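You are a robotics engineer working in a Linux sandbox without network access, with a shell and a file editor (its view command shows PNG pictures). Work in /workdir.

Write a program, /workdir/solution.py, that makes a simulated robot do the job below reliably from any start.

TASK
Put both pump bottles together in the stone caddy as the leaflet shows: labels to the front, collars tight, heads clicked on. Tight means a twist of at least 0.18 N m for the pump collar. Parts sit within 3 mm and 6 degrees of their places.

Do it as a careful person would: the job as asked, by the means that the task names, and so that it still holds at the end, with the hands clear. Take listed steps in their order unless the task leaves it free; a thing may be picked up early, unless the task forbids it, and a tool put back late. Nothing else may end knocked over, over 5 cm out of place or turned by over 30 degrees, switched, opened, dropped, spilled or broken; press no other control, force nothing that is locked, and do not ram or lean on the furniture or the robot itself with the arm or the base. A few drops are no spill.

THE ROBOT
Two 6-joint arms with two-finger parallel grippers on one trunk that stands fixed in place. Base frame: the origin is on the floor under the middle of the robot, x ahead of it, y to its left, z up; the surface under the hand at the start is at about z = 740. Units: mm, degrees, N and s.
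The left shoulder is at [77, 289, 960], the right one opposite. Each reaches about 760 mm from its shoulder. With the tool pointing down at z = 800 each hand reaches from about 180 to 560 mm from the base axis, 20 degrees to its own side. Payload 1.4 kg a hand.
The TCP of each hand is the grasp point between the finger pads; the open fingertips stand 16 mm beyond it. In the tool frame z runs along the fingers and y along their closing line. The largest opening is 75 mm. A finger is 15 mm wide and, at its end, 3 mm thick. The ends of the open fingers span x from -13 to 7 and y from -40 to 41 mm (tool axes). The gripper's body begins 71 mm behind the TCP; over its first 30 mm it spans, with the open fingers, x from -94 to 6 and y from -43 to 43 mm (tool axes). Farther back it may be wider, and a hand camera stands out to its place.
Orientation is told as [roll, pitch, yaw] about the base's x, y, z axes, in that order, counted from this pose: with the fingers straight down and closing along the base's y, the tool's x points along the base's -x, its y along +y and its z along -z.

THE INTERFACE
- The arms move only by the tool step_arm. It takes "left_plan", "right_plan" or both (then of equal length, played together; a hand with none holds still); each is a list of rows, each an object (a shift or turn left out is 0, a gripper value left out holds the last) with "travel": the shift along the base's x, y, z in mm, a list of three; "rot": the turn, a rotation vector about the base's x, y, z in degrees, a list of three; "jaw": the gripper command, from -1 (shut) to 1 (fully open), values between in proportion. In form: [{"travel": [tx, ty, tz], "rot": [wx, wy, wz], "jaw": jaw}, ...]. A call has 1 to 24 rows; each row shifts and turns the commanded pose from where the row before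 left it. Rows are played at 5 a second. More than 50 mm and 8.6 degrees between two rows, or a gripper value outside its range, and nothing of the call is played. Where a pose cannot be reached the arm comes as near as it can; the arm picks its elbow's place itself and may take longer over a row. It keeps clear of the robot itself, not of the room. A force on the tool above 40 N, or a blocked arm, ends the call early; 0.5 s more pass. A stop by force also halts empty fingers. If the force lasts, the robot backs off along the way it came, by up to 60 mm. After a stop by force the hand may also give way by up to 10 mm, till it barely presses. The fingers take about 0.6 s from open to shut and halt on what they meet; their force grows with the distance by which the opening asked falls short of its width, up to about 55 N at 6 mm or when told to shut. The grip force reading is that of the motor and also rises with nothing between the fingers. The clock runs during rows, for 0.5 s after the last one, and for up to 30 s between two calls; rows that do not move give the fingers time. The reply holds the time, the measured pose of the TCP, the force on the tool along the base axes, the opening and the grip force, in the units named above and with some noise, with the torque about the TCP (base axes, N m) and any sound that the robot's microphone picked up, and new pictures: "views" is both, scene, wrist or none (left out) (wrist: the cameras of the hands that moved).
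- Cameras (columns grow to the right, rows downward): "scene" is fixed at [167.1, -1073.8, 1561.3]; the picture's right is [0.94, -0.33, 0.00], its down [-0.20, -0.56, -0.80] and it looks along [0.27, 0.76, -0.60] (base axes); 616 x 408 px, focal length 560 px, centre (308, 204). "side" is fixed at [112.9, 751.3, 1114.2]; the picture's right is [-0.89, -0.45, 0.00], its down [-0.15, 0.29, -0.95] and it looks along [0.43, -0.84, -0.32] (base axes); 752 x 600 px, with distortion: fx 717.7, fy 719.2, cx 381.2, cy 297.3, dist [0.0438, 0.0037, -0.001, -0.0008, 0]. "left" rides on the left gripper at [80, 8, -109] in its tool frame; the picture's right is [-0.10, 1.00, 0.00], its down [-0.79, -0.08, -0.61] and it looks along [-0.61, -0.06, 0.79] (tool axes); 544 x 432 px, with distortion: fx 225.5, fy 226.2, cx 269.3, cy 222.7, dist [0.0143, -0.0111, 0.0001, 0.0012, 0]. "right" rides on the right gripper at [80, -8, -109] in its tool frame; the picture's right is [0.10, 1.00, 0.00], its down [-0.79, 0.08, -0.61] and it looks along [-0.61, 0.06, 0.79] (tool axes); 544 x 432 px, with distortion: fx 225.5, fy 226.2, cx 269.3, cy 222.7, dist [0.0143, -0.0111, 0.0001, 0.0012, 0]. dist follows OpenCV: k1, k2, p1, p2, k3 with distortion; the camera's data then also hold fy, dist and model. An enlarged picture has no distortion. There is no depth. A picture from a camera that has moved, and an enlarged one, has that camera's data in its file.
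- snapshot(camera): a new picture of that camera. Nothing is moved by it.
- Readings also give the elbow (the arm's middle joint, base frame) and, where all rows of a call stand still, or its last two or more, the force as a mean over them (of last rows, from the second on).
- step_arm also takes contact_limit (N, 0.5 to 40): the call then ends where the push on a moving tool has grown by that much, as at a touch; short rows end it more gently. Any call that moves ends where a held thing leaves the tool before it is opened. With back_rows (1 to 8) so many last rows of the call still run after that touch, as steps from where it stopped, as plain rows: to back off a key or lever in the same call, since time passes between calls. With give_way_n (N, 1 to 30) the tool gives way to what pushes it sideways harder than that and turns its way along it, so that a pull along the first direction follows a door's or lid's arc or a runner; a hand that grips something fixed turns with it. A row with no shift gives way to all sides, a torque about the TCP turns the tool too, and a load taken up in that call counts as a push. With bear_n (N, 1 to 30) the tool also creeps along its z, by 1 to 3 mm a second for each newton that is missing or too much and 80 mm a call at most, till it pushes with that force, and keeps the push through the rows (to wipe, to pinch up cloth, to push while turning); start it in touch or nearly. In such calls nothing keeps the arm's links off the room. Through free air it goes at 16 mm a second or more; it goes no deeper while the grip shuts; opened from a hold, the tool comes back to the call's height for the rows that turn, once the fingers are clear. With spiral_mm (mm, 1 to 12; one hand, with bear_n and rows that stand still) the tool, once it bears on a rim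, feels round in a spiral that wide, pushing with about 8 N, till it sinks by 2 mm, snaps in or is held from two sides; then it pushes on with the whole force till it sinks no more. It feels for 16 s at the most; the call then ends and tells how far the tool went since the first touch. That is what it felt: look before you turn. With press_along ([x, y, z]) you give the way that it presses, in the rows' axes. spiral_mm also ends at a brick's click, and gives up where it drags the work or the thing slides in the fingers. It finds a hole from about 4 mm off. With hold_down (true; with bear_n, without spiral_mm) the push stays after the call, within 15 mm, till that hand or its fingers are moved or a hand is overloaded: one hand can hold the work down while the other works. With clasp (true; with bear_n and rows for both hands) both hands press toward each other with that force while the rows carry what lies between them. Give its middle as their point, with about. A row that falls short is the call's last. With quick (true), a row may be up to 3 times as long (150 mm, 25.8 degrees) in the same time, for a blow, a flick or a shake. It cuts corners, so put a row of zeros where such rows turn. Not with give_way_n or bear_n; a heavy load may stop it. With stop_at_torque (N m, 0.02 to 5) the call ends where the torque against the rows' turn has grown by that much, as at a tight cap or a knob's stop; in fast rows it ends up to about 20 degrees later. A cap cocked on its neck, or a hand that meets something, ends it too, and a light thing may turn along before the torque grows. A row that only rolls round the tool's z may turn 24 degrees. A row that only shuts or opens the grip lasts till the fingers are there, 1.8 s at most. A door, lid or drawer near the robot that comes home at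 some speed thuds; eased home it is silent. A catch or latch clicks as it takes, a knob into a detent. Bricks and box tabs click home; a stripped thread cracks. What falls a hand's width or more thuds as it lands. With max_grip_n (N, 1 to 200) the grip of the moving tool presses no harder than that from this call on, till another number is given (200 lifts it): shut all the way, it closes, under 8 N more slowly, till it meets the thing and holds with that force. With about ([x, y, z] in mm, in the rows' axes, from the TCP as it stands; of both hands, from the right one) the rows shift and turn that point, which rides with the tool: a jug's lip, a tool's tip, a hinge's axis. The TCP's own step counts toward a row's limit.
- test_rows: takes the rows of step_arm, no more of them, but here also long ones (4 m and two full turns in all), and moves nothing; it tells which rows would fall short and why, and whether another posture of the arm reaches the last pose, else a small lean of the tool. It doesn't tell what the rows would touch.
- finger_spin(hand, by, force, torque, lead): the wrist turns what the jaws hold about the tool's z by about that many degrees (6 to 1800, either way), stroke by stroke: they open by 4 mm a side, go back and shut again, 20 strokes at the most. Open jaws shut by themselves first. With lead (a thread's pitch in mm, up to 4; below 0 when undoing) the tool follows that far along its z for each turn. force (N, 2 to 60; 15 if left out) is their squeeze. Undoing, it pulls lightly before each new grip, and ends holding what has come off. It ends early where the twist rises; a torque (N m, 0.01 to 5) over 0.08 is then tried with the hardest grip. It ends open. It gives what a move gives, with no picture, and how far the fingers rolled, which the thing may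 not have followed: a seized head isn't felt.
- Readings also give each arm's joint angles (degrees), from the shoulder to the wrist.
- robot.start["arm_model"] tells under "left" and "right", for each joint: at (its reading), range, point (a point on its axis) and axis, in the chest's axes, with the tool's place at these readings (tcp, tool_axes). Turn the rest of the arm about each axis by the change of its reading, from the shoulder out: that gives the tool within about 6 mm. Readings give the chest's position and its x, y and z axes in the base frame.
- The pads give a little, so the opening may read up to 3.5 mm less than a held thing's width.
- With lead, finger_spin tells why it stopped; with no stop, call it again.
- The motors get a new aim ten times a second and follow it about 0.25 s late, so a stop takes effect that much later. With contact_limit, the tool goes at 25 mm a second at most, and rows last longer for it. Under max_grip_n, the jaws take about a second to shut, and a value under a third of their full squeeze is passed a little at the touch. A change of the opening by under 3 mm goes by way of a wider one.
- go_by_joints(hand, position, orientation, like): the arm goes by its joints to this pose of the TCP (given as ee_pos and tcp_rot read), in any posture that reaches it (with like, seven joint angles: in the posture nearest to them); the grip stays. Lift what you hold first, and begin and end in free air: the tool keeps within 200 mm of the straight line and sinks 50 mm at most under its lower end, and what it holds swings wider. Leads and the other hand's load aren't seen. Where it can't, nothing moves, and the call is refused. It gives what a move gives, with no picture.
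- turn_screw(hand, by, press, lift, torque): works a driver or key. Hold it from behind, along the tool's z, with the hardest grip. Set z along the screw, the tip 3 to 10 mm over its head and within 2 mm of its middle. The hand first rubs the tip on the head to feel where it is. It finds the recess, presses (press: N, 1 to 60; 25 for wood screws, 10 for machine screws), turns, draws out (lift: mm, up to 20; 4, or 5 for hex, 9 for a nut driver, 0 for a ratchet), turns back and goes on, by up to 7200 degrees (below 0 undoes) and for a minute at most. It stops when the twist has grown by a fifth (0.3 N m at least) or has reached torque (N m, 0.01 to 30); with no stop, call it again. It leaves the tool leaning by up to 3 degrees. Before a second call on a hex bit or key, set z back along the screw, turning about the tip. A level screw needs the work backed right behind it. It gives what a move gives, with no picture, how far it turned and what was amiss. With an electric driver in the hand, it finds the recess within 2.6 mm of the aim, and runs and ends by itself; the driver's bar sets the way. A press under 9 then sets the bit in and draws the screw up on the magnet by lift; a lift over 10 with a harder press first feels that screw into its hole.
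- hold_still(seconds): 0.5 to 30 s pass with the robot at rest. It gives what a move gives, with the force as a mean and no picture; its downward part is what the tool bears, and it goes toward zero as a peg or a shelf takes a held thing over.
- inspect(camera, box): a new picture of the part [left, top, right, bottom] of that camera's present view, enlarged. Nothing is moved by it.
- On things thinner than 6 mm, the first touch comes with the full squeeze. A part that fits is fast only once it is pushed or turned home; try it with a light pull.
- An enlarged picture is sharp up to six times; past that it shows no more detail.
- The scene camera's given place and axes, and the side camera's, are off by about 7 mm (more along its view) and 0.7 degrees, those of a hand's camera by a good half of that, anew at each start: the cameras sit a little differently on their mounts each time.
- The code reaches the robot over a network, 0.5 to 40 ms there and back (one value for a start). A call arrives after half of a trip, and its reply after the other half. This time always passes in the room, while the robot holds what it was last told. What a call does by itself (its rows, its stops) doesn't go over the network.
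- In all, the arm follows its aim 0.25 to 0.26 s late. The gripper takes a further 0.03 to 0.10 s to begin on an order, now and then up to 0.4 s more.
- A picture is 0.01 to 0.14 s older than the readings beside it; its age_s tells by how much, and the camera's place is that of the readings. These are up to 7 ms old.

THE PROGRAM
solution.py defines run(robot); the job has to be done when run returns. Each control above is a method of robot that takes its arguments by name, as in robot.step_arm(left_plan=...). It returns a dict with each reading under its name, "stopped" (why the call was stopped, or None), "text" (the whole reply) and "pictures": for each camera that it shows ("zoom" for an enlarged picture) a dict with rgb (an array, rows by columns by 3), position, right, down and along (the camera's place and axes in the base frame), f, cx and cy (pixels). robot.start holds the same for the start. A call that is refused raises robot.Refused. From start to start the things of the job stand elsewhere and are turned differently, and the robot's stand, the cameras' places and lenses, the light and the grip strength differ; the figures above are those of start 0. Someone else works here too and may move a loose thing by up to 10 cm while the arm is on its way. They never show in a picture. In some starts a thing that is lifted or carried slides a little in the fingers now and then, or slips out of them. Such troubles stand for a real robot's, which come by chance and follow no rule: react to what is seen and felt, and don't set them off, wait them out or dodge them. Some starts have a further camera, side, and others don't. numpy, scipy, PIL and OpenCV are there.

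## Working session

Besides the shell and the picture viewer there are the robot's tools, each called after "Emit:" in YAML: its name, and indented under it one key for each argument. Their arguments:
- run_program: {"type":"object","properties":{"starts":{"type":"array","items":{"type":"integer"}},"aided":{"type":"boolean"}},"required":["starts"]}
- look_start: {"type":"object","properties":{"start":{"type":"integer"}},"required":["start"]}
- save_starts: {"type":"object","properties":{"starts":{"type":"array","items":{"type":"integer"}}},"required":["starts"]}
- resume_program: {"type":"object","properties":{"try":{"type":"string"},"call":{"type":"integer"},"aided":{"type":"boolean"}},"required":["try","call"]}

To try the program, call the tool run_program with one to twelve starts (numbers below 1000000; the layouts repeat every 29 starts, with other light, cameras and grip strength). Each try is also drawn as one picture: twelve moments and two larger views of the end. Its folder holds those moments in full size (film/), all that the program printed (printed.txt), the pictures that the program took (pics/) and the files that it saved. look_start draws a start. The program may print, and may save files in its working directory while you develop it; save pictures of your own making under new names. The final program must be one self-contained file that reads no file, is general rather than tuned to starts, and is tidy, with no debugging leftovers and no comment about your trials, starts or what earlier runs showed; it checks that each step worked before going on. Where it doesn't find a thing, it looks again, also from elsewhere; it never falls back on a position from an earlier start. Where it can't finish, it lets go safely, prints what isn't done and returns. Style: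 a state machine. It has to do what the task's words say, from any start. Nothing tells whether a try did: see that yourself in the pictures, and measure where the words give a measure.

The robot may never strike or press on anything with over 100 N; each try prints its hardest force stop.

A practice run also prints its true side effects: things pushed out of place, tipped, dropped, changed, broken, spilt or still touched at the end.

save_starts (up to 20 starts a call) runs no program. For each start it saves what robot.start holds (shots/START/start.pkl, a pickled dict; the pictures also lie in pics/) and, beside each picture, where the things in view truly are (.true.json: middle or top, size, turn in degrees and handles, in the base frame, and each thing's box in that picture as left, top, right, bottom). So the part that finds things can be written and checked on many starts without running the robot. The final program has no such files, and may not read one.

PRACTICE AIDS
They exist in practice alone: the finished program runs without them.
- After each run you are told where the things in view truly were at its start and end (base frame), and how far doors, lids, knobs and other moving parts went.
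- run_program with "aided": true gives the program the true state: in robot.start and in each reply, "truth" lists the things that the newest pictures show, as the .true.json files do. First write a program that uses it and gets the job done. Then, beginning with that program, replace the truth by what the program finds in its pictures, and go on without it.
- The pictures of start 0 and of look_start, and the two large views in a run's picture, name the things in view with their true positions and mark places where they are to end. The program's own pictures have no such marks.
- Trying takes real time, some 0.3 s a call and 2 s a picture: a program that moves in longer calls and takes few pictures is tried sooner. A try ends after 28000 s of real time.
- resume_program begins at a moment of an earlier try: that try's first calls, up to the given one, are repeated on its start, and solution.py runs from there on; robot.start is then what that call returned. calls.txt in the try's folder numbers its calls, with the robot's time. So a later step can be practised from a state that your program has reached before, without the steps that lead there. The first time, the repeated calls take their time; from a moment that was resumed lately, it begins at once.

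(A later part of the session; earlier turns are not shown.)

```bash
cd /workdir && cat src/70_job.py | head -420
```

```text
# ---------------------------------------------------------------------------- the job

STAND_WEIGHT, STAND_PACE = 5.0, 0.3
THREAD_PITCH, THREAD_TURN, TIGHT_HEIGHT, TIGHT_TORQUE = 2.0, 1100.0, 96.0, 0.3
SURVEY_POSTURES = np.array([(-22.0, -25, 100, 84, 0, 0), (-12, 5, 70, 82, 0, 0)])
PATIENCE, SEARCHES = 40, 10


class Job:
    """The state machine. Each state is a method that returns the next one; a setback leads to recover.

    The stacks hold what is in place in each pocket, from the bottle up, and side names the one that is worked on.
    Fast are the collars found tight and the heads found clicked on and facing front. Patience runs out over the
    attempts since the last step forward.
    """

    def __init__(self, robot):
        self.robot, self.scene = robot, Scene(robot.start)
        self.rig = Rig(robot, self.scene)
        self.eyes = Eyes(self.rig, self.scene)
        self.finder, self.planner = Finder(self.eyes), Planner(self.scene)
        self.stacks, self.fast, self.clicked = {side: [] for side in BOTTLES}, set(), set()
        self.views = list(itertools.product(self.scene.arms, SURVEY_POSTURES))
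        self.arm, self.side, self.move, self.part = self.scene.arms[0], BOTTLES[0], None, None
        self.patience, self.searches, self.sought = PATIENCE, 0, None

    def run(self):
        state = self.begin
        while state:
            try:
                state = state()
            except (Setback, self.robot.Refused) as setback:
                print(f"Setback in {state.__name__}: {setback}.")
                self.patience -= 1
                self.planner.unrest += 0.5
                state = self.recover if self.patience > 0 else self.finish

    # ---- helpers

    @property
    def stack(self):
        return self.stacks[self.side]

    @property
    def socket(self):
        return self.stack[0] if self.stack else self.scene.pockets[self.side]

    @property
    def front(self):
        """The heading in the socket that counts as the front: midway between those of the bottle and the caddy."""
        return -heading(self.socket.local[:3, X]) / 2

    @property
    def cameras(self):
        return [self.arm.camera] + self.scene.fixed_cameras

    def awaited(self, side):
        """The kind of part that comes next on this side."""
        return (side, *PUMP_PARTS, None)[len(self.stacks[side])]

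    def host(self, thing):
        """What the part goes into or onto."""
        return [self.scene.pockets[self.side].parent, *self.stack][FITTINGS[thing.kind].host]

    def height(self, thing):
        return (inv(self.socket.pose) @ thing.pose)[2, 3]

    def askew(self, head):
        return abs(heading(head.local[:3, X]) - self.front)

    def advance(self):
        self.patience, self.planner.unrest = PATIENCE, 0.0

    def go(self, arm, joints, gap=None):
        self.arm = arm
        pace = 1.0 if not arm.held else STAND_PACE if arm.held.kind == "stand" else 0.7
        self.rig.drive(arm, self.planner.route(arm, joints, gap or arm.gap), pace, gap)

    def travel(self, arm, joints, gap=None):
        """Takes the other arm out of the way, and this one to the posture."""
        other = self.scene.other(arm)
        if abs(other.joints - other.rest).max() > 3:
            self.go(other, other.rest)
        self.go(arm, joints, gap)

    def lift(self):
        """Straight up, and with a part in the hand so far that it is out of any bottle below."""
        thing = self.arm.held
        height = SKIM + 5 if thing and thing.kind == "stand" else HOVER
        for pocket in self.scene.pockets.values() if thing and thing.kind in FITTINGS else ():
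            x, y, z = apply(inv(pocket.pose) @ self.arm.tool.pose, PAD)
            if math.hypot(x, y) < 40:
                height = max(HOVER / 2, FITTINGS[thing.kind].clear + self.move.hold.height + 18 - z)
        self.rig.rise(self.arm, height)

    def release(self):
        """Lets go, and takes the fingers off the thing."""
        arm, hold = self.arm, self.move.hold
        self.rig.open(arm, hold.width + 0.85 * hold.room)
        self.part, arm.held = arm.held, None
        self.part.attach(None)
        self.rig.rise(arm, HOVER + 30 * (self.part.kind == "collar"))

    def sees(self, thing):
        """Whether the hand's camera sees the thing in its place; if it cannot tell, it looks from nearby."""
        arm, posture = self.arm, self.arm.joints
        seen = self.eyes.look(arm.camera, thing)[0]
        if seen is None:
            self.go(arm, self.planner.peek(arm, thing.middle))
            seen = self.eyes.look(arm.camera, thing)[0]
            if seen:
                self.go(arm, posture)
        return seen

    def lose(self, thing, reason):
        """Forgets a thing that is not where it should be."""
        for arm in self.scene.arms:
            arm.held = None if arm.held is thing else arm.held
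        for stack in self.stacks.values():
            stack[:] = [part for part in stack if part is not thing]
        thing.attach(None)
        thing.trust, self.finder.unseen[:] = 0, 1
        return Setback(f"the {thing.kind} {reason}")

    # ---- looking round

    def begin(self):
        """Clears the view of the fixed cameras, and finds what they show."""
        for arm in self.scene.arms:
            self.eyes.find_fingers(arm, Picture(arm.camera, self.robot.start["pictures"][arm.name]))
            self.rig.drive(arm, [arm.rest])
        pictures = [self.rig.picture(camera) for camera in self.scene.fixed_cameras]
        for picture in pictures:
            self.finder.place_leaflet(picture)
        for picture in pictures:
            self.finder.scan(picture)
        return self.survey

    def survey(self):
        """Looks down at one more part of the table."""
        arm, posture = self.views.pop(0)
        self.travel(arm, posture * (SIDE[arm.name], 1, 1, 1, 1, 1))
        picture = self.rig.picture(arm.camera)
        self.finder.scan(picture)
        self.finder.place_leaflet(picture)
        return self.take_stock

    def take_stock(self):
        """Goes on looking till the whole kit is found, or what is missing has been sought for long enough."""
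        if self.views:
            return self.survey
        self.patience -= 1
        if self.patience <= 0:
            return self.finish
        if self.scene.missing() != self.sought:
            self.sought, self.searches = self.scene.missing(), 0
        if (self.sought and self.searches < SEARCHES) or "caddy" in self.sought or self.scene.unread():
            return self.search
        if not self.planner.table:
            places = np.array([thing.middle[:2] for thing in self.scene.known(*LOOKS) if thing.trust > 1])
            self.planner.table = places.min(0) - (0, 60), places.max(0)
        return self.choose

    def search(self):
        """Looks from a new place: at a face that may be lettered, or for a thing that is missing."""
        self.searches += 1
        if self.searches % 5 == 4:
            return self.peer
        unread = next(iter(self.scene.unread()), None)
        if unread:
            lettering, placed = LETTERING[unread.kind], unread.pose @ spin(Z, self.planner.random.choice(unread.fronts))
            target, normal = apply(placed, lettering.points.mean((0, 1))), placed[:3, :3] @ lettering.normal
        else:
            target, normal = self.finder.likeliest(self.scene.lost(*self.sought)), UP
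        self.travel(*self.planner.viewpoint(target, normal), FULL_GAP)
        self.finder.scan(self.rig.picture(self.arm.camera))
        return self.take_stock

    def peer(self):
        """Looks whether a missing part has got into a place that awaits it.

        A spring cannot be seen there; one that was lost right over it counts as inside till the piston tells.
        """
        for side in BOTTLES:
            self.side, kind = side, self.awaited(side)
            over = any(norm((thing.middle - self.socket.pose[:3, 3])[:2]) < 20 for thing in self.scene.lost(kind))
            if kind in self.sought and (kind != "spring" or (over and self.searches > 5)):
                self.part = self.scene.enlist(kind)
                self.part.local = self.socket.pose
                self.look_at_socket(kind)
                if self.is_in_socket(self.part):
                    self.part.trust = FULL_TRUST
                    return self.confirm
                self.part.attach(None)
        return self.take_stock

    def look_at_socket(self, kind):
        target = apply(self.socket.pose, [0, 0, FITTINGS[kind].release + BLOCKS[kind][-1].top])
        self.travel(*self.planner.viewpoint(target), FULL_GAP)

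    # ---- deciding

    def choose(self):
        """Makes fast what is in place, fetches what the bottles would be in the way of, then takes the next part."""
        for side, stack in self.stacks.items():
            if stack and stack[-1].kind in ("collar", "head") and stack[-1] not in self.fast:
                self.side, top = side, stack[-1]
                return self.tighten if top.kind == "collar" else self.start(cheapest(
                    self.planner.fitting(top, picks, self.socket.pose) for picks in self.planner.all_picks(top)))
        level = min(map(len, self.stacks.values()))
        sides = sorted((side for side in BOTTLES if len(self.stacks[side]) == level),
                       key=lambda side: -self.scene.pockets[side].pose[0, 3])
        self.side, done = sides[0], level > len(PUMP_PARTS)
        move = cheapest(self.planner.plan(thing, self.socket.pose, thing.kind == self.awaited(self.side))
                        for thing in self.scene.loose(*PUMP_PARTS)
                        if level <= PUMP_PARTS.index(thing.kind) + 1 and self.planner.is_awkward(thing))
        stand, home = self.scene.best("stand"), self.scene.stand_goal()
        if not move and home is not None and (done or self.patience == PATIENCE - 1):
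            move = cheapest(self.planner.putting(stand, picks, home) for picks in self.planner.all_picks(stand))
        if move or done:
            return self.start(move) if move else self.review
        options = [(np.inf, self.side, None)]
        for side in sides:
            self.side = side
            moves = [self.planner.plan(thing, self.socket.pose, True) for thing in self.scene.loose(self.awaited(side))]
            options += [(move.cost + FULL_TRUST - move.thing.trust, side, move) for move in moves if move]
            if any(cost < EASY for cost, _, _ in options):
                break
        _, self.side, move = min(options, key=lambda option: option[0])
        return self.start(move)

    def start(self, move):
        self.move = move
        return self.approach if move else self.search

    # ---- taking and putting

    def approach(self):
        """Takes the open fingers round the thing, looking at it on the way down."""
        _, arm, thing, hold, grip, _, _ = self.move
        planned, rocking = thing.middle, 2.5 * (thing.kind == "barrel")
        self.travel(arm, arm.joints_for(aloft(thing.pose @ grip, HOVER)), hold.width + hold.room)
        thing.unsettle((1.5, 1.5, 0, rocking, rocking, 1.5))
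        if not self.sees(thing):
            raise self.lose(thing, "is not where it was")
        if norm(thing.middle - planned) > 12:
            return self.take_stock
        self.rig.glide(arm, aloft(thing.pose @ grip, HOVER - 12))
        if hold != HOLDS[thing.kind][0] or thing.kind == "stand":
            self.eyes.look(arm.camera, thing)
            self.rig.settle(arm, aloft(thing.pose @ grip, HOVER / 2))
        self.rig.glide(arm, aloft(thing.pose @ grip, 3))
        thing.unsettle((0.5, 0.5, 0, 0, 0, 0.5))
        if self.eyes.look(arm.camera, thing)[0] is False:
            raise self.lose(thing, "is not between the fingers")
        self.rig.settle(arm, thing.pose @ grip, tries=2)
        return self.grasp

    def grasp(self):
        _, arm, thing, hold, _, _, _ = self.move
        self.rig.grip(arm, hold.force)
        if not (arm.gap > 3 if hold.rough else -4.5 < arm.gap - hold.width < 2.5):
            self.rig.open(arm, hold.width + hold.room)
            thing.unsettle((4, 4, 0, 0, 0, 6))
            raise Setback(f"the fingers did not close on the {thing.kind}")
        if thing.kind == "stand":
            self.rig.push(arm, arm.aim, STAND_WEIGHT, thing.middle)
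            arm.aim = arm.joints
        arm.held, thing.trust = thing, FULL_TRUST
        thing.attach(arm.tool)
        axis = thing.local[:3, Z]
        thing.local = pose(swing(axis, axis * (1, hold.rough, 1)), PAD) @ shift(*-PAD) @ thing.local
        thing.loosen((0.7, 1.5, 0.7, 2, 3, 2), arm.tool.pose @ shift(*PAD))
        thing.loosen((0, 0, 0, 0, 0, 2.5))
        if thing in self.stack:
            self.eyes.find_held(arm)
            return self.press
        self.lift()
        self.eyes.find_held(arm)
        return self.carry

    def carry(self):
        """Takes the part over its goal; if it sits otherwise in the fingers than planned, the plan is made anew."""
        _, arm, thing, hold, grip, goal, final = self.move
        gripped = shift(z=hold.height)
        if goal is None or norm(unscrew(inv(gripped) @ grip @ thing.local @ gripped)) > 7:
            self.patience -= 1
            move = self.planner.replan(self.move, self.socket.pose)
            if not move or self.patience <= 0:
                raise Setback(f"there is no place for the {thing.kind} in this grip")
            self.move = move
            return self.carry
        low_way = self.planner.skim(arm, thing, grip, goal) if thing.kind == "stand" else None
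        if low_way is None:
            self.travel(arm, arm.joints_for(aloft(goal @ grip, FITTINGS[thing.kind].clear + 18 if final else HOVER)))
        else:
            self.rig.drive(arm, low_way, STAND_PACE)
        before = thing.local
        if not self.eyes.find_held(arm) and final:
            self.move = self.move._replace(goal=None, final=False)
            return self.carry
        if norm(rotvec(inv(before) @ thing.local)) > 5:
            return self.carry
        return self.insert if final else self.set_down

    def set_down(self):
        _, arm, thing, _, _, goal, _ = self.move
        self.rig.settle(arm, aloft(goal @ inv(thing.local), 7), tries=2)
        thing.loosen((1, 0.2, 1, 0.3, 2, 0.3), arm.tool.pose @ shift(*PAD))
        self.eyes.look(arm.camera, thing)
        self.rig.glide(arm, shift(z=-0.8) @ goal @ inv(thing.local), 0.1, touching=True)
        if thing.kind == "stand":
            self.rig.push(arm, arm.aim, -STAND_WEIGHT, thing.middle)
            arm.aim = arm.joints
        self.release()
        thing.put(None, resting(thing.kind, thing.settled()[1], thing.middle), (3, 3, 0.3, 0.3, 0.3, 4))
        if not self.sees(thing):
            raise self.lose(thing, "did not stay where it was put")
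        return self.take_stock

    # ---- fitting

    def over_socket(self, height, offset=(0, 0)):
        """The tool pose that holds the part at this height, in line with the mouth of its host till it is in."""
        thing = self.arm.held
        host, back = self.host(thing), inv(self.socket.pose)
        mouth = apply(back @ host.pose, [0, 0, host.blocks[-1].top])[:2] * (host.kind != "caddy")
        mouth *= np.clip((height - FITTINGS[thing.kind].gate + 16) / 8, 0, 1)
        turn = self.front if thing.kind in FACING else heading((back @ self.move.goal)[:3, X])
        return self.socket.pose @ shift(*(mouth + offset), height) @ spin(Z, turn) @ inv(thing.local)

    def line_up(self, height, cameras):
        """Sees the part and its host in the same pictures, and holds the one over the other."""
        arm, thing = self.arm, self.arm.held
        host = self.host(thing)
        others = [part for part in self.stack[:2] if part is not host]
        self.rig.glide(arm, self.over_socket(height + 3))
        thing.loosen((0.5, 0.1, 0.5, 0.3, 1, 0.3), arm.tool.pose @ shift(*PAD))
        verdicts = [self.eyes.look(camera, host, thing, *others[1:], also=others[:1]) for camera in cameras]
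        for part, seen in zip((host, thing), zip(*verdicts)):
            if verdict(seen) is False:
                raise Setback(f"the {part.kind} is not seen where it should be")
        self.rig.settle(arm, self.over_socket(height))

    def circle_down(self, top, bottom, radius, count):
        """Lowers the part in so many rows, circling so that it finds its way in; it ends in the middle."""
        turns = np.arange(1, count + 1) * 2 * math.pi / 4.4
        offsets = radius * np.c_[np.cos(turns), np.sin(turns)] * (turns < turns[-1])[:, None]
        tools = [self.over_socket(*step) for step in zip(np.linspace(top, bottom, count + 1)[1:], offsets)]
        self.rig.trace(self.arm, tools, 2.5 * (self.arm.held.kind == "head"))

    def insert(self):
        """Lowers the part bit by bit; where it sits on a rim it is lifted, lined up again and circled more widely."""
        thing = self.arm.held
        fitting = FITTINGS[thing.kind]
        self.scene.pockets[self.side].parent.unsettle((1, 1, 0, 0, 0, 0.5))
        self.line_up(fitting.clear + 12, self.cameras[:1])
        height, snags, stuck = fitting.gate + 3, 0, False
        self.line_up(height, self.cameras)
        while height > fitting.release:
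            lower = max(height - (7.5 if stuck else 9), fitting.release)
            self.circle_down(height, lower, 0.5 + 0.6 * snags * stuck, 24 if stuck else 12)
            height, stuck = lower, self.height(thing) > lower + 3 or (thing.kind == "head" and not self.click())
            if stuck:
                height, snags = fitting.gate + 3 if thing.kind == "head" else self.height(thing) + 2.5, snags + 1
                if snags > 4:
                    raise Setback(f"the {thing.kind} does not go in")
                thing.loosen((0.5, 0.2, 0.5, 1.5, 2.5, 1.5), self.arm.tool.pose @ shift(*PAD))
                self.line_up(height, self.cameras[::-1])
        self.release()
        return self.confirm

    def click(self):
        """Pushes the held head straight down its stem, harder and harder; True once it is heard to snap on."""
        arm, head = self.arm, self.arm.held
        self.rig.glide(arm, self.over_socket(self.height(head)), 0.3, touching=True)
        for force in range(4, 30, 3):
            if head in self.clicked or self.rig.snapped:
                break
            self.rig.push(arm, arm.joints_for(self.over_socket(self.height(head))), -force, head.pose[:3, 3])
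        self.rig.drive(arm, [arm.joints_for(self.over_socket(self.height(head)))], 0.2, touching=True)
        if self.rig.snapped:
            self.clicked.add(head)
        return head in self.clicked

    def press(self):
        """Turns a head that is on its stem to the front, and clicks it on if it is not yet."""
        self.click()
        self.release()
        return self.confirm

    def is_in_socket(self, thing, heights=None):
        """Measures how the part sits; False if it is not seen. A spring in its place is hidden by the barrel."""
        fitting = FITTINGS[thing.kind]
        heights = heights or [*np.arange(fitting.seat, fitting.gate + 4, 4)] + [SUNK_HEIGHT] * (thing.kind == "piston")
        seen = self.eyes.gauge(self.cameras, thing, self.socket, heights, self.stack[:1] or [self.host(thing)])
        return bool(seen) or (thing.kind == "spring" and self.height(thing) < fitting.seat + 1)

    def is_seated(self, thing):
        return (abs(self.height(thing) - FITTINGS[thing.kind].seat) < (8 if thing.kind == "head" else 4)
                and angle(thing.pose[:3, Z], self.socket.pose[:3, Z]) < 6)

    def confirm(self):
        """Sees whether the part has come to rest in its place; if it seems not, looks again from elsewhere."""
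        thing = self.part
        if not (self.is_in_socket(thing) and self.is_seated(thing)):
            thing.attach(None)
            self.look_at_socket(thing.kind)
            if not self.is_in_socket(thing):
                raise self.lose(thing, "is not seen in its place")
        if thing not in self.stack:
            if not self.is_seated(thing):
                thing.attach(None)
                if thing.kind == "piston" and self.height(thing) < SUNK_HEIGHT + 5:
                    raise self.lose(self.stack[-1], "is not under its piston")
                raise Setback(f"the {thing.kind} does not sit right")
            if thing.kind in BOTTLES and self.finder.is_misread(self.cameras, thing):
                thing.attach(None)
                thing.fronts = list(LETTERING[thing.kind].turns)
                raise Setback(f"the label of the {thing.kind} bottle is not at the front")
```

```bash
cd /workdir && sed -n 420,560p src/70_job.py; cat src/50_rig.py
```

```text
                raise Setback(f"the label of the {thing.kind} bottle is not at the front")
            self.stack.append(thing)
            self.advance()
        if thing.kind == "head" and self.askew(thing) < 3 and (
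                thing in self.clicked or self.height(thing) < FITTINGS["head"].seat + 1.2):
            self.fast.add(thing)
        return self.take_stock

    def twist(self, arc, at, degrees, torque, pace):
        """Turns the collar stroke by stroke along the arc of grips, from the one that the open hand is at.

        Returns the grip that the hand ends at, how far the collar turned, and whether the torque stopped it.
        """
        arm, hold, turned = self.arm, HOLDS["collar"][0], 0.0
        step = rotvec(arc[1] @ inv(arc[0]))[2]
        while True:
            falls = [shift(z=TIGHT_HEIGHT + 2.5 + THREAD_PITCH * step * index / 360) for index in range(len(arc))]
            postures = arm.joints_for(self.socket.pose @ falls @ arc)
            self.rig.drive(arm, postures[at::-1])
            self.rig.settle(arm, arm.tool_at(postures[0]), tries=2)
            self.rig.grip(arm, hold.force)
            if abs(arm.gap - hold.width) > 3:
                raise Setback("the fingers did not close on the collar")
            last = min(len(arc), 1 + math.ceil((degrees - turned) / abs(step)))
            stopped = self.rig.drive(arm, postures[1:last], pace, touching=True, stop_at_torque=torque)
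            at = norm(postures - arm.joints, axis=1).argmin()
            turned += abs(step) * (at if stopped else last - 1)
            self.rig.open(arm, hold.width + hold.room)
            if stopped or turned >= degrees - 1:
                return at, turned, "torque" in str(stopped)

    def tighten(self):
        """Screws the collar down till it holds the torque twice over; one that binds too high is undone again."""
        collar, hold = self.stack[-1], HOLDS["collar"][0]
        arm, arc, entries = self.planner.stroke(collar, self.socket.pose @ shift(z=TIGHT_HEIGHT + 2.5))

        def around(index, above):
            return self.socket.pose @ shift(z=TIGHT_HEIGHT + 2.5 + above) @ arc[index]

        self.travel(arm, arm.joints_for(around(entries[0], 70)), hold.width + hold.room)
        self.scene.pockets[self.side].parent.unsettle((1, 1, 0, 0, 0, 0.5))
        for above in (35, 0):
            if not verdict(self.eyes.look(arm.camera, self.socket, collar)):
                raise Setback("the collar is not seen where it should be")
            self.rig.glide(arm, around(entries[0], above))
        self.eyes.look(arm.camera, collar)
        at, turned, tight = entries[0], 0.0, False
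        for _ in range(4):
            if not tight and turned < 1.4 * THREAD_TURN:
                at, more, stopped = self.twist(arc, at, 1.5 * THREAD_TURN - turned, TIGHT_TORQUE, 0.8)
                at, last, tight = self.twist(arc, at, 24, TIGHT_TORQUE + 0.05, 0.2) if stopped else (at, 0, False)
                turned += more + last
        high = self.is_in_socket(collar, [TIGHT_HEIGHT, TIGHT_HEIGHT + 4]) and self.height(collar) > TIGHT_HEIGHT + 1.8
        if tight and high:
            at = len(arc) - 1 - self.twist(arc[::-1], len(arc) - 1 - at, turned + 120, 2 * TIGHT_TORQUE, 0.6)[0]
        way_out = entries[abs(entries - at).argmin()]
        way_back = np.linspace(at, way_out, 1 + abs(at - way_out)).round().astype(int)
        self.rig.drive(arm, arm.joints_for(around(way_back, 0)))
        self.rig.rise(arm, 70)
        if high or not tight:
            raise Setback("the collar did not come down tight")
        self.fast.add(collar)
        self.advance()
        return self.take_stock

    # ---- ending

    def recover(self):
        """Gets the hand clear, and takes stock of what it holds and of what lies where."""
        arm, caddy = self.arm, self.scene.best("caddy")
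        self.rig.relax(arm)
        self.rig.play(arm, [{}])
        if arm.held and arm.gap < EMPTY_GAP:
            self.lose(arm.held, "left the hand")
        if not arm.held and arm.squeezing:
            self.rig.open(arm, arm.gap + 12)
        self.lift()
        if caddy:
            caddy.unsettle((3, 3, 0, 0, 0, 1.5))
            if verdict([self.eyes.look(camera, caddy)[0] for camera in self.cameras]) is False:
                caddy.unsettle((12, 12, 0, 0, 0, 5))
                caddy.trust *= bool(verdict([self.eyes.look(camera, caddy)[0] for camera in self.cameras]))
        for camera in self.cameras[::-1]:
            self.finder.scan(self.rig.picture(camera))
        if not arm.held:
            return self.take_stock
        ready = self.eyes.find_held(arm) and self.scene.best("caddy") and not self.scene.unread()
        self.move = self.move._replace(goal=None, final=self.move.final and ready and self.planner.unrest < 1.5)
        return self.carry

    def review(self):
        """A last look at both bottles, with the hands out of the way."""
        self.travel(self.arm, self.arm.rest, FULL_GAP)
        for side, (bottle, *_, head) in self.stacks.items():
            self.side = side
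            head.unsettle((0.3, 0.3, 1, 0, 0, 2))
            seen = verdict([self.eyes.look(camera, head, bottle)[0] for camera in self.scene.fixed_cameras])
            if seen and self.askew(head) > 4.2:
                self.fast.remove(head)
                return self.take_stock
        return self.finish

    def finish(self):
        """Puts down what is held, takes the hands away, and tells what is not done."""
        for arm in (self.arm, self.scene.other(self.arm)):
            with contextlib.suppress(Setback, self.robot.Refused):
                if arm.held:
                    self.let_go(arm)
            with contextlib.suppress(Setback, self.robot.Refused):
                self.go(arm, arm.rest)
        undone = [f"the {kind} is not in place on the {side} side" for side, stack in self.stacks.items()
                  for kind in ("bottle", *PUMP_PARTS)[len(stack):]]
        undone += [f"the {part.kind} of the {side} bottle is not fast" for side, stack in self.stacks.items()
                   for part in stack if part.kind in ("collar", "head") and part not in self.fast]
        if self.scene.stand_goal() is not None:
            undone.append("the stand is not back in its place")
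        print("Not done: " + "; ".join(undone) + "." if undone else "Both pump bottles are put together.")

    def let_go(self, arm):
        """Lowers the held thing, over a free place if one can be reached, till it touches down."""
        with contextlib.suppress(Setback):
            move = self.planner.replan(self.move._replace(goal=None, final=False), None)
            if move:
                self.travel(arm, arm.joints_for(aloft(move.goal @ move.grip, HOVER)))
        clearance = apply(arm.held.pose, arm.held.shape.points)[:, 2].min() - TABLE
        self.rig.glide(arm, shift(z=-clearance) @ arm.tool.pose, touching=True, contact_limit=20)
        self.release()


def run(robot):
    Job(robot).run()
# ---------------------------------------------------------------------------- moving and looking

ROW_TRAVEL, ROW_TURN, MAX_ROWS = 45.0, 8.2, 24
GREATEST_LAG = 11.0


class Setback(Exception):
    """A step did not go as planned."""


class Rig:
    """Talks to the robot, and keeps the scene up to date with its replies.

    Snapped tells whether a snap has been heard since the fingers last closed.
    """

    def __init__(self, robot, scene):
        self.robot, self.scene, self.reply, self.snapped = robot, scene, robot.start, False

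    def take(self, reply):
        self.reply = reply
        self.snapped |= "snap" in str(reply.get("heard"))
        for arm in self.scene.arms:
            arm.follow(arm.reading(reply))
            arm.gap = reply[arm.name + "_finger_gap"]

    def play(self, arm, rows, **options):
        """Plays the rows; returns why they were stopped, or None."""
        for first in range(0, len(rows), MAX_ROWS):
            self.take(self.robot.step_arm(**{arm.name + "_plan": rows[first:first + MAX_ROWS]}, **options))
            if self.reply["stopped"]:
                arm.aim = arm.joints
                break
        return self.reply["stopped"]

    def relax(self, arm):
        """Aims the arm at where it stands, so that it no longer strains against anything."""
        joints = arm.joints.clip(LOWEST + 1, HIGHEST - 1)
        tool = arm.shoulder @ forward(joints) @ inv(TOOL_DOWN)
        with contextlib.suppress(self.robot.Refused):
            self.take(self.robot.go_by_joints(
                hand=arm.name, position=tool[:3, 3].tolist(), like=list(self.reply[arm.name + "_joint angles"]),
                orientation=Rotation.from_matrix(tool[:3, :3]).as_euler("xyz", degrees=True).tolist()))
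            arm.aim = joints

    @staticmethod
    def rows(postures, pace):
        """Rows along straight lines in joint space, starting and ending gently."""
        postures = np.array(postures)
        knots = np.arange(len(postures))

        def steps(at):
            tools = forward(np.stack([np.interp(at, knots, joint) for joint in postures.T], 1))
            return np.diff(tools[:, :3, 3], axis=0), rotvec(tools[1:] @ inv(tools[:-1]))

        fine = np.linspace(0, knots[-1], 20 * knots[-1] + 1)
        travel, turn = steps(fine)
        time = np.r_[0, np.maximum(norm(travel, axis=1) / ROW_TRAVEL, norm(turn, axis=1) / ROW_TURN).cumsum()] / pace
        shares = np.ones(1) if time[-1] < 0.5 else np.r_[0.5, np.ones(math.ceil(time[-1]) - 1), 0.5]
        travel, turn = steps(np.interp(np.r_[0, shares.cumsum()] / shares.sum() * time[-1], time, fine))
        return [{"travel": a.tolist(), "rot": b.tolist()} for a, b in zip(travel, turn)]

    def drive(self, arm, postures, pace=1.0, gap=None, touching=False, **options):
        """Moves the aim through the postures. In free air, where the arm comes to rest shows where it is aiming."""
        rows = self.rows([arm.aim, *postures], pace)
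        if gap is not None:
            rows[0]["jaw"] = self.jaw(gap)
        arm.aim = postures[-1]
        stopped = self.play(arm, rows, **options)
        if stopped and not (touching and options):
            raise Setback(f"the {arm.name} arm was stopped: {stopped}")
        if arm.held and arm.gap < EMPTY_GAP:
            raise Setback(f"the {arm.held.kind} has slipped from the fingers")
        if arm.lag() > GREATEST_LAG and not touching:
            raise Setback(f"the {arm.name} hand was held back")
        if "out of reach" in self.reply["text"]:
            self.relax(arm)
        elif not touching:
            arm.aim = arm.aim + 0.4 * (arm.joints - arm.aim)
        return stopped

    def trace(self, arm, tools, force):
        """Moves the aim through tool poses that lie close together, one in each row, bearing down more and more."""
        postures = np.vstack([arm.aim, arm.joints_for(np.array(tools))])
        give = yielding(arm.joints, -force, apply(inv(arm.base.pose), arm.held.middle))
        postures += np.linspace(0, give, len(postures))
        arm.aim = postures[-1]
        stopped = self.play(arm, [row for pair in zip(postures, postures[1:]) for row in self.rows(pair, 1.0)])
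        if stopped:
            raise Setback(f"the {arm.name} arm was stopped: {stopped}")

    def push(self, arm, joints, force, point):
        """Aims so far past a posture that the hand pushes upwards with this force at the point, and in no other way."""
        self.drive(arm, [joints + yielding(joints, force, apply(inv(arm.base.pose), point))], 0.1, touching=True)

    @staticmethod
    def line(arm, goal):
        """Postures that take the tool straight to the goal."""
        start = arm.tool_at(arm.aim)
        step = unscrew(inv(start) @ goal)
        parts = np.linspace(0, 1, 2 + int(norm(step) / 12))[1:]
        return arm.joints_for(np.array([start @ screw(part * step) for part in parts]))

    def glide(self, arm, goal, pace=0.35, **options):
        postures = self.line(arm, goal)
        if arm.leeway(postures).min() < -2:
            raise Setback(f"the {arm.name} arm does not reach")
        return self.drive(arm, postures, pace, **options)

    def settle(self, arm, goal, tries=4):
        """Glides to the goal, and makes up for what the joints' friction holds back."""
        for _ in range(tries):
            if norm(unscrew(inv(arm.tool.pose) @ goal)) > 1.0:
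                self.glide(arm, goal)

    def rise(self, arm, height, pace=0.4):
        """Upwards into free air, as far as the arm reaches."""
        postures = self.line(arm, aloft(arm.tool.pose, height))
        postures = postures[np.minimum.accumulate(arm.leeway(postures)) > min(-0.5, arm.leeway(arm.joints))]
        if len(postures):
            self.drive(arm, postures, pace, touching=True)
            if arm.lag() > GREATEST_LAG:
                self.relax(arm)
            arm.aim = arm.joints

    @staticmethod
    def jaw(gap):
        return float(np.clip(2 * gap / FULL_GAP - 1, -1, 1))

    def grip(self, arm, force):
        arm.squeezing, self.snapped = True, False
        self.play(arm, [{"jaw": -1.0}], max_grip_n=force)

    def open(self, arm, gap):
        self.play(arm, [{"jaw": self.jaw(gap)}])
        arm.squeezing = False

    def picture(self, camera, points=None, margin=0.0):
        """A new picture, enlarged around the points if any are given; None if they are out of view."""
        if points is None:
            data = self.robot.snapshot(camera=camera.name)["pictures"][camera.name]
        else:
            local = apply(inv(camera.pose), points)
            local = local[local[:, 2] > 30]
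            if not len(local):
                return None
            pixels = camera.f * local[:, :2] / local[:, 2:] + camera.centre
            low, high = np.maximum(pixels.min(0), 0), np.minimum(pixels.max(0), camera.size)
            if (high <= low).any():
                return None
            wanted = high - low + 2 * margin * camera.f / local[:, 2].mean()
            size = camera.size * np.clip((wanted / camera.size).max(), 1 / 6, 1)
            corner = np.clip((low + high - size) / 2, 0, camera.size - size)
            frame = np.round(np.r_[corner, corner + size]).astype(int).tolist()
            data = self.robot.inspect(camera=camera.name, box=frame)["pictures"]["zoom"]
        for arm in self.scene.arms:
            if camera is arm.camera:
                arm.follow(camera_pose(data) @ inv(arm.mount))
        return Picture(camera, data)


def verdict(verdicts):
    """True if any picture shows the thing, else False if any shows that it is not there, else None."""
    return max(verdicts, key=[None, False, True].index, default=None)


class Eyes:
    """Measures where things are whose place is roughly known."""

    def __init__(self, rig, scene):
        self.rig, self.scene, self.belief = rig, scene, scene.belief

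    def fit(self, picture, frame, shape, hidden):
        placed = self.belief.between(picture.camera, frame)[0]
        middle = apply(placed, shape.middle)
        along_view = carried(inv(pose(swing(UP, middle), middle)) @ placed)
        across, deep = 0.1 + 0.0002 * norm(middle), 0.006 * norm(middle)
        floor = along_view @ variances((across, across, deep, 0.5, 0.5, 0.2)) @ along_view.T
        fit = Fit(picture, shape, placed, self.belief.spread(picture.camera, frame) + floor, hidden).best()
        fit.absorb = lambda: self.belief.absorb(picture.camera, frame, fit.step, fit.information, floor)
        return fit

    def find_fingers(self, arm, picture):
        """Learns how the camera sits on its hand from the outline of the fingers."""
        shape = Shape(finger_pieces(-1, arm.gap) + finger_pieces(1, arm.gap), DARK)
        mount = arm.camera.local
        fit = self.fit(picture, arm.tool, shape,
                       lambda points, _: GRIPPER_SHAPE.hides(mount[:3, 3], apply(mount, points)))
        if fit.match > 0.55:
            fit.absorb()
        return fit.match > 0.55

    def trial(self, picture, thing):
        hidden = self.scene.occlusion(picture.camera, thing.kind, thing.middle, [thing])
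        return self.fit(picture, thing, thing.shape, hidden)

    def find_spout(self, picture, head, fit):
        """The round body of a head fits at any turn, so the head is turned to where its spout is clearly seen."""
        if fit.share < 0.5 or not 0.4 < fit.match < 0.93 or fit.spout() > 0.12:
            return fit
        best = max(fit.spun(), key=Fit.spout)
        if best.spout() < max(fit.spout(), 0) + 0.08 or best.match < max(fit.match + 0.06, 0.8):
            return fit
        head.turn_frame(best.phase + best.step[5])
        head.loosen((0, 0, 0, 0, 0, 5))
        return self.trial(picture, head)

    def sight(self, picture, thing):
        """True if the thing is seen about where it should be, False if it is not, None if the picture does not tell."""
        fit = self.trial(picture, thing)
        if thing.kind == "head" and not any(thing is arm.held for arm in self.scene.arms):
            fit = self.find_spout(picture, thing, fit)
        doubt = self.doubt(picture.camera, thing)
        if fit.share < 0.2:
            if fit.share > 0.08 and fit.match > 0.8 and fit.surprise < 6 and doubt < 2:
                fit.absorb()
            return None
        if fit.match < 0.45 or fit.surprise > 30:
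            return False
        if fit.match < (thing.shape.sure if doubt < 8.5 else thing.shape.clear):
            return None
        fit.absorb()
        return True

    def doubt(self, camera, thing):
        """The greatest standard deviation of the thing's middle across the camera's line of sight."""
        sight = apply(inv(thing.pose), camera.pose[:3, 3]) - thing.shape.middle
        carry = carried(pose(swing(UP, sight), thing.shape.middle))[:2]
        return math.sqrt(np.linalg.eigvalsh(carry @ self.belief.spread(camera, thing) @ carry.T)[-1])

    def in_view(self, camera, thing):
        """The points of the thing's outline that the camera should see, and their share of the whole."""
        placed = inv(camera.pose) @ thing.pose
        points, _, outer = thing.shape.contour(inv(placed)[:3, 3], 80)
        local = apply(placed, points[outer])
        pixels = camera.f * local[:, :2] / np.maximum(local[:, 2:], 1) + camera.centre
        seen = (local[:, 2] > 30) & (pixels > 0).all(1) & (pixels < camera.size).all(1)
        seen[seen] = ~self.scene.occlusion(camera, thing.kind, thing.middle, [thing])(local[seen])
        return apply(camera.pose, local[seen]), seen.sum() / max(len(seen), 1)

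    def close_up(self, camera, things, least=0.15):
        """An enlarged picture of those of the things of which enough is in view, or None."""
        views = [(thing, *self.in_view(camera, thing)) for thing in things]
        shown = [(thing, points) for thing, points, share in views if share > least]
        if not shown:
            return None
        return self.rig.picture(camera, np.vstack([points for _, points in shown]),
                                5 + 3 * max(self.doubt(camera, thing) for thing, _ in shown))

    def look(self, camera, *things, also=()):
        """One enlarged picture of the things, with a verdict on each; the others are measured if they show."""
        picture = self.close_up(camera, things)
        if not picture:
            return [None] * len(things)
        for thing in also:
            self.sight(picture, thing)
        return [self.sight(picture, thing) for thing in things]

    def gauge(self, cameras, thing, socket, heights, guides):
        """Puts a part at that of the heights in the socket at which it is seen best, and gives the verdict on it.

        The first height is the one that is expected. The guides are things nearby that show where the socket is.
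        """
        turn = spin(Z, heading((inv(socket.pose) @ thing.pose)[:3, X]))
        span = np.vstack([apply(socket.pose @ shift(z=z), thing.shape.points) for z in heights])
        span = span[span[:, 2] > span[:, 2].max() - 130]
        pictures = list(filter(None, (self.rig.picture(camera, span, 10) for camera in cameras)))
        for picture, guide in itertools.product(pictures, guides):
            self.sight(picture, guide)

        def evidence(height):
            thing.put(socket, shift(z=height) @ turn, (0.7, 0.7, 1.3, 1.5, 1.5, 3))
            fits = [self.trial(picture, thing) for picture in pictures]
            return 0.2 * (height == heights[0]) + sum(fit.match - thing.shape.sure + 0.05 - 0.01 * fit.surprise
                                                      for fit in fits if fit.share > 0.2)

        if evidence(heights[0]) < 0.6:
            evidence(max(heights, key=evidence))
        return verdict([self.sight(picture, thing) for picture in pictures])

    def find_held(self, arm):
        """Measures how the held thing sits in the fingers, where it may have slid or swung; False if it is gone."""
        thing, pad = arm.held, shift(*PAD)
        thing.loosen((1.5, 0.3, 1.5, 0.5, 4, 0.5), arm.tool.pose @ pad)
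        seen = self.look(arm.camera, thing)[0]
        if seen:
            return True
        thing.loosen((5, 1, 5, 4, 8, 4), arm.tool.pose @ pad)
        believed = thing.local
        swung = {degrees: pad @ spin(Y, degrees) @ inv(pad) @ believed for degrees in range(-105, 106, 15)}
        picture = self.rig.picture(arm.camera, np.vstack([apply(arm.tool.pose @ local, thing.shape.points)
                                                          for local in swung.values()]), 10)

        def match(degrees):
            thing.local = swung[degrees]
            fit = self.trial(picture, thing)
            return fit.match * min(fit.share / 0.4, 1) - abs(degrees) / 1000 - 0.1 * bool(degrees)

        if picture and match(max(swung, key=match)) > 0.6 and self.sight(picture, thing):
            return True
        thing.local = believed
        return seen is None
```

```bash
cd /workdir && cat src/40_belief.py
```

```text
# ---------------------------------------------------------------------------- belief

WOBBLE = np.array([0.8, 0.8, 0.8, 0.25, 0.25, 0.25])
WOBBLE_RANGE = 50.0


def variances(spread):
    return np.diag(np.square(np.asarray(spread, float)))


class Belief:
    """An error-state Kalman filter over a tree of frames."""

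    def __init__(self):
        self.frames, self.covariance = [], np.zeros((0, 0))

    def enrol(self, frame, spread):
        first = len(self.covariance)
        self.frames.append(frame)
        self.covariance = np.pad(self.covariance, (0, 6))
        self.covariance[first:, first:] = variances(spread)
        return slice(first, first + 6)

    def between(self, origin, frame):
        """The pose of a frame seen from another (None is the room), and its slopes by the state."""
        if origin is None:
            return frame.pose, frame.slopes()
        placed = inv(origin.pose) @ frame.pose
        return placed, frame.slopes() - carried(placed) @ origin.slopes()

    def spread(self, origin, frame):
        slopes = self.between(origin, frame)[1]
        return slopes @ self.covariance @ slopes.T

    def absorb(self, origin, frame, step, information, floor):
        """Takes in a best estimate of the pose between two frames, made with a prior widened by the floor."""
        placed, slopes = self.between(origin, frame)
        shared = self.covariance @ slopes.T
        spread = slopes @ shared
        loose = inv(spread + floor)
        aim = placed @ screw(spread @ loose @ step)
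        for _ in range(3):
            change = shared @ loose @ step
            for other in self.frames:
                other.nudge(change[other.block])
            step = unscrew(inv(frame.pose) @ origin.pose @ aim)
        self.covariance -= shared @ information @ inv(np.eye(6) + (spread + floor) @ information) @ shared.T
        self.covariance = (self.covariance + self.covariance.T) / 2

    def expect(self, origin, frame, placed, spread, pivot=np.eye(4)):
        """Takes in that a frame must have about this pose in another, with a spread at the pivot in it."""
        floor = 1e-4 * np.eye(6)
        information = carried(pivot).T @ inv(variances(spread)) @ carried(pivot)
        miss = unscrew(inv(frame.pose) @ origin.pose @ placed)
        step = np.linalg.solve(information + inv(self.spread(origin, frame) + floor), information @ miss)
        self.absorb(origin, frame, step, information, floor)


class Frame:
    """A pose in a parent frame (None is the room) that is known within some spread."""

    def __init__(self, belief, parent, local, spread):
        self.belief, self.parent, self.local = belief, parent, local
        self.block = belief.enrol(self, spread)

    @property
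    def pose(self):
        return self.parent.pose @ self.local if self.parent else self.local

    def own_slopes(self):
        return np.eye(6)

    def slopes(self):
        """The step of this frame, in its own axes, per unit of each state."""
        slopes = np.zeros((6, len(self.belief.covariance)))
        slopes[:, self.block] = self.own_slopes()
        return slopes + carried(self.local) @ self.parent.slopes() if self.parent else slopes

    def nudge(self, step):
        self.local = self.local @ screw(step)

    def loosen(self, spread, axes=None):
        """Adds doubt, in the frame's own axes or along and about those of the given pose."""
        carry = np.eye(6) if axes is None else carried(inv(axes) @ self.pose)
        self.belief.covariance[self.block, self.block] += carry @ variances(spread) @ carry.T

    def fade(self, keep):
        self.belief.covariance[self.block] *= keep
        self.belief.covariance[:, self.block] *= keep

    def attach(self, parent):
        """From now on the frame rides on this parent, from where it is."""
        self.local, slopes = self.belief.between(parent, self)
        self.parent = parent
        covariance = self.belief.covariance
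        covariance[self.block] = slopes @ covariance
        covariance[:, self.block] = covariance @ slopes.T


class Linkage(Frame):
    """The chain of joints from shoulder to tool; its states are the errors of the joint readings."""

    def __init__(self, belief, parent, joints):
        self.joints, self.offsets = joints, np.zeros(6)
        super().__init__(belief, parent, forward(joints), (0.8, 0.8, 1.2, 2.2, 2.2, 2.2))

    def own_slopes(self):
        steps = inv(self.local) @ forward(self.joints + self.offsets + 0.1 * np.eye(6))
        return 10 * np.c_[steps[:, :3, 3], rotvec(steps)].T

    def nudge(self, step):
        self.offsets = self.offsets + step
        self.bend(self.joints)

    def bend(self, joints):
        self.joints, self.local = joints, forward(joints + self.offsets)


class Camera(Frame):
    def __init__(self, belief, parent, local, spread, name, data):
        super().__init__(belief, parent, local, spread)
        self.name, self.f, self.centre = name, data["f"], np.array([data["cx"], data["cy"]])
        self.size = np.array(np.shape(data["rgb"])[1::-1])


class Arm:
    """An arm as its motors read it, and where its tool and its camera are believed to be."""

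    def __init__(self, belief, name, start):
        self.name, self.gap, self.held, self.squeezing = name, start[name + "_finger_gap"], None, False
        self.shoulder = shift(*SHOULDER[name])
        self.rest = np.array([10.0 * SIDE[name], -20, 115, 75, 0, 0])
        read, picture = self.reading(start), start["pictures"][name]
        self.mount = inv(read) @ camera_pose(picture)
        self.base = Frame(belief, None, self.shoulder, (6, 6, 6, 0.8, 0.8, 0.8))
        self.linkage = Linkage(belief, self.base, inverse(inv(self.shoulder) @ read))
        self.wobble = Frame(belief, self.linkage, np.eye(4), WOBBLE)
        self.tool = Frame(belief, self.wobble, np.eye(4), (2, 2, 2, 0.6, 0.6, 0.6))
        self.camera = Camera(belief, self.tool, self.mount, (3.5, 3.5, 4.5, 0.35, 0.35, 0.35), name, picture)
        self.aim = self.joints

    @property
    def joints(self):
        return self.linkage.joints

    def reading(self, reply):
        turn = Rotation.from_euler("xyz", reply[self.name + "_tcp_rot"], degrees=True).as_matrix()
        return pose(turn, reply[self.name + "_ee_pos"]) @ TOOL_DOWN

    def follow(self, read):
        """Takes a new reading of the tool; what was learnt about the old posture alone fades."""
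        joints = inverse(inv(self.shoulder) @ read)
        keep = math.exp(-norm(joints - self.joints) / WOBBLE_RANGE)
        self.linkage.bend(joints)
        self.wobble.local = screw(keep * unscrew(self.wobble.local))
        self.wobble.fade(keep)
        self.wobble.loosen(WOBBLE * math.sqrt(1 - keep * keep))

    def tool_at(self, joints):
        return self.base.pose @ forward(joints + self.linkage.offsets) @ (self.wobble.local @ self.tool.local)

    def joints_for(self, tools):
        return inverse(inv(self.base.pose) @ tools @ inv(self.wobble.local @ self.tool.local)) - self.linkage.offsets

    def leeway(self, joints):
        """Degrees left to the nearest joint limit; a nearly straight elbow counts by the reach that is left.

        A wrist that is bent more than it reads meets its stop early, the more so the straighter the elbow.
        """
        bend = np.maximum(joints[..., 2] - FOREARM_BEND, 1)
        wrist = WRIST_STOP - joints[..., 3] - self.linkage.offsets[3] * (0.5 + 32 / bend)
        reach = np.minimum(0.0196 * bend ** 2 - 1, 0.44 * bend)
        return np.min([np.minimum(joints - LOWEST, HIGHEST - joints).min(-1), wrist, reach], axis=0)

    def lag(self):
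        """How far the tool is from where it is aimed."""
        return norm((forward(self.joints) - forward(self.aim))[:3, 3])

    def outlines(self):
        """The shapes of the hand with their poses."""
        tool = self.tool.pose
        fingers = [(shape, tool @ shift(y=side * self.gap / 2)) for side, shape in FINGER_SHAPES.items()]
        return [(GRIPPER_SHAPE, tool), *fingers]

    def link_balls(self, joints):
        chain = links(joints + self.linkage.offsets)
        return np.concatenate([place_balls(self.base.pose @ link, balls) for link, balls in zip(chain, LINK_BALLS)], -2)

    def balls(self, joints, gap, cargo=None):
        balls = hand_balls(round(gap))
        if cargo:
            balls = np.vstack([balls, place_balls(cargo.local, cargo.balls)])
        return np.concatenate([place_balls(self.tool_at(joints), balls), self.link_balls(joints)], -2)


class Thing(Frame):
    """A thing of the job. Its origin is at its foot, z is its axis and -y its front.

    trust counts the looks that found it against those that did not. fronts are the turns about its axis
    at which its lettered side may yet be.
    """

    def __init__(self, belief, kind):
        super().__init__(belief, None, np.eye(4), np.zeros(6))
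        self.kind, self.shape, self.blocks = kind, SHAPES[kind], BLOCKS[kind]
        self.trust, self.fronts = 0, [0]
        balls = []
        for block in self.blocks:
            half = min(block.half_x, block.half_y)
            radius = block.corner + math.hypot(half - block.corner, block.half_y - block.corner)
            levels = np.linspace(block.foot, block.top, 3 + int((block.top - block.foot) / max(radius, 10)))
            along = np.linspace(half - block.half_x, block.half_x - half, round(block.half_x / half))
            balls += [(x, block.y, z, radius) for z in levels[1:-1] for x in along]
        self.balls = np.array(balls)

    @property
    def middle(self):
        return apply(self.pose, self.shape.middle)

    @property
    def is_read(self):
        return len(self.fronts) == 1

    def put(self, parent, local, spread):
        """Forgets where the thing was. The spread is along and about the room's axes, at its middle."""
        self.parent, self.local = parent, local
        self.fade(0)
        self.unsettle(spread)

    def settled(self):
        """The way of resting that is nearest to the present attitude, and the attitude that goes with it."""
        rolls = spin(Z, np.arange(0, 360, ROLL_STEPS.get(self.kind, 1)))
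        downs = apply(pose(self.pose) @ rolls, unit(RESTS[self.kind]))
        roll, way = np.unravel_index(downs[..., 2].argmin(), downs.shape[:2])
        return RESTS[self.kind][way], pose(swing(downs[roll, way], -UP) @ self.pose[:3, :3])

    def turn_frame(self, degrees):
        """Turns the frame about the axis without moving the thing."""
        carry, covariance = carried(spin(Z, degrees)), self.belief.covariance
        self.local = self.local @ spin(Z, degrees)
        covariance[self.block] = carry @ covariance[self.block]
        covariance[:, self.block] = covariance[:, self.block] @ carry.T

    def unsettle(self, spread):
        self.loosen(spread, shift(*self.middle))
```

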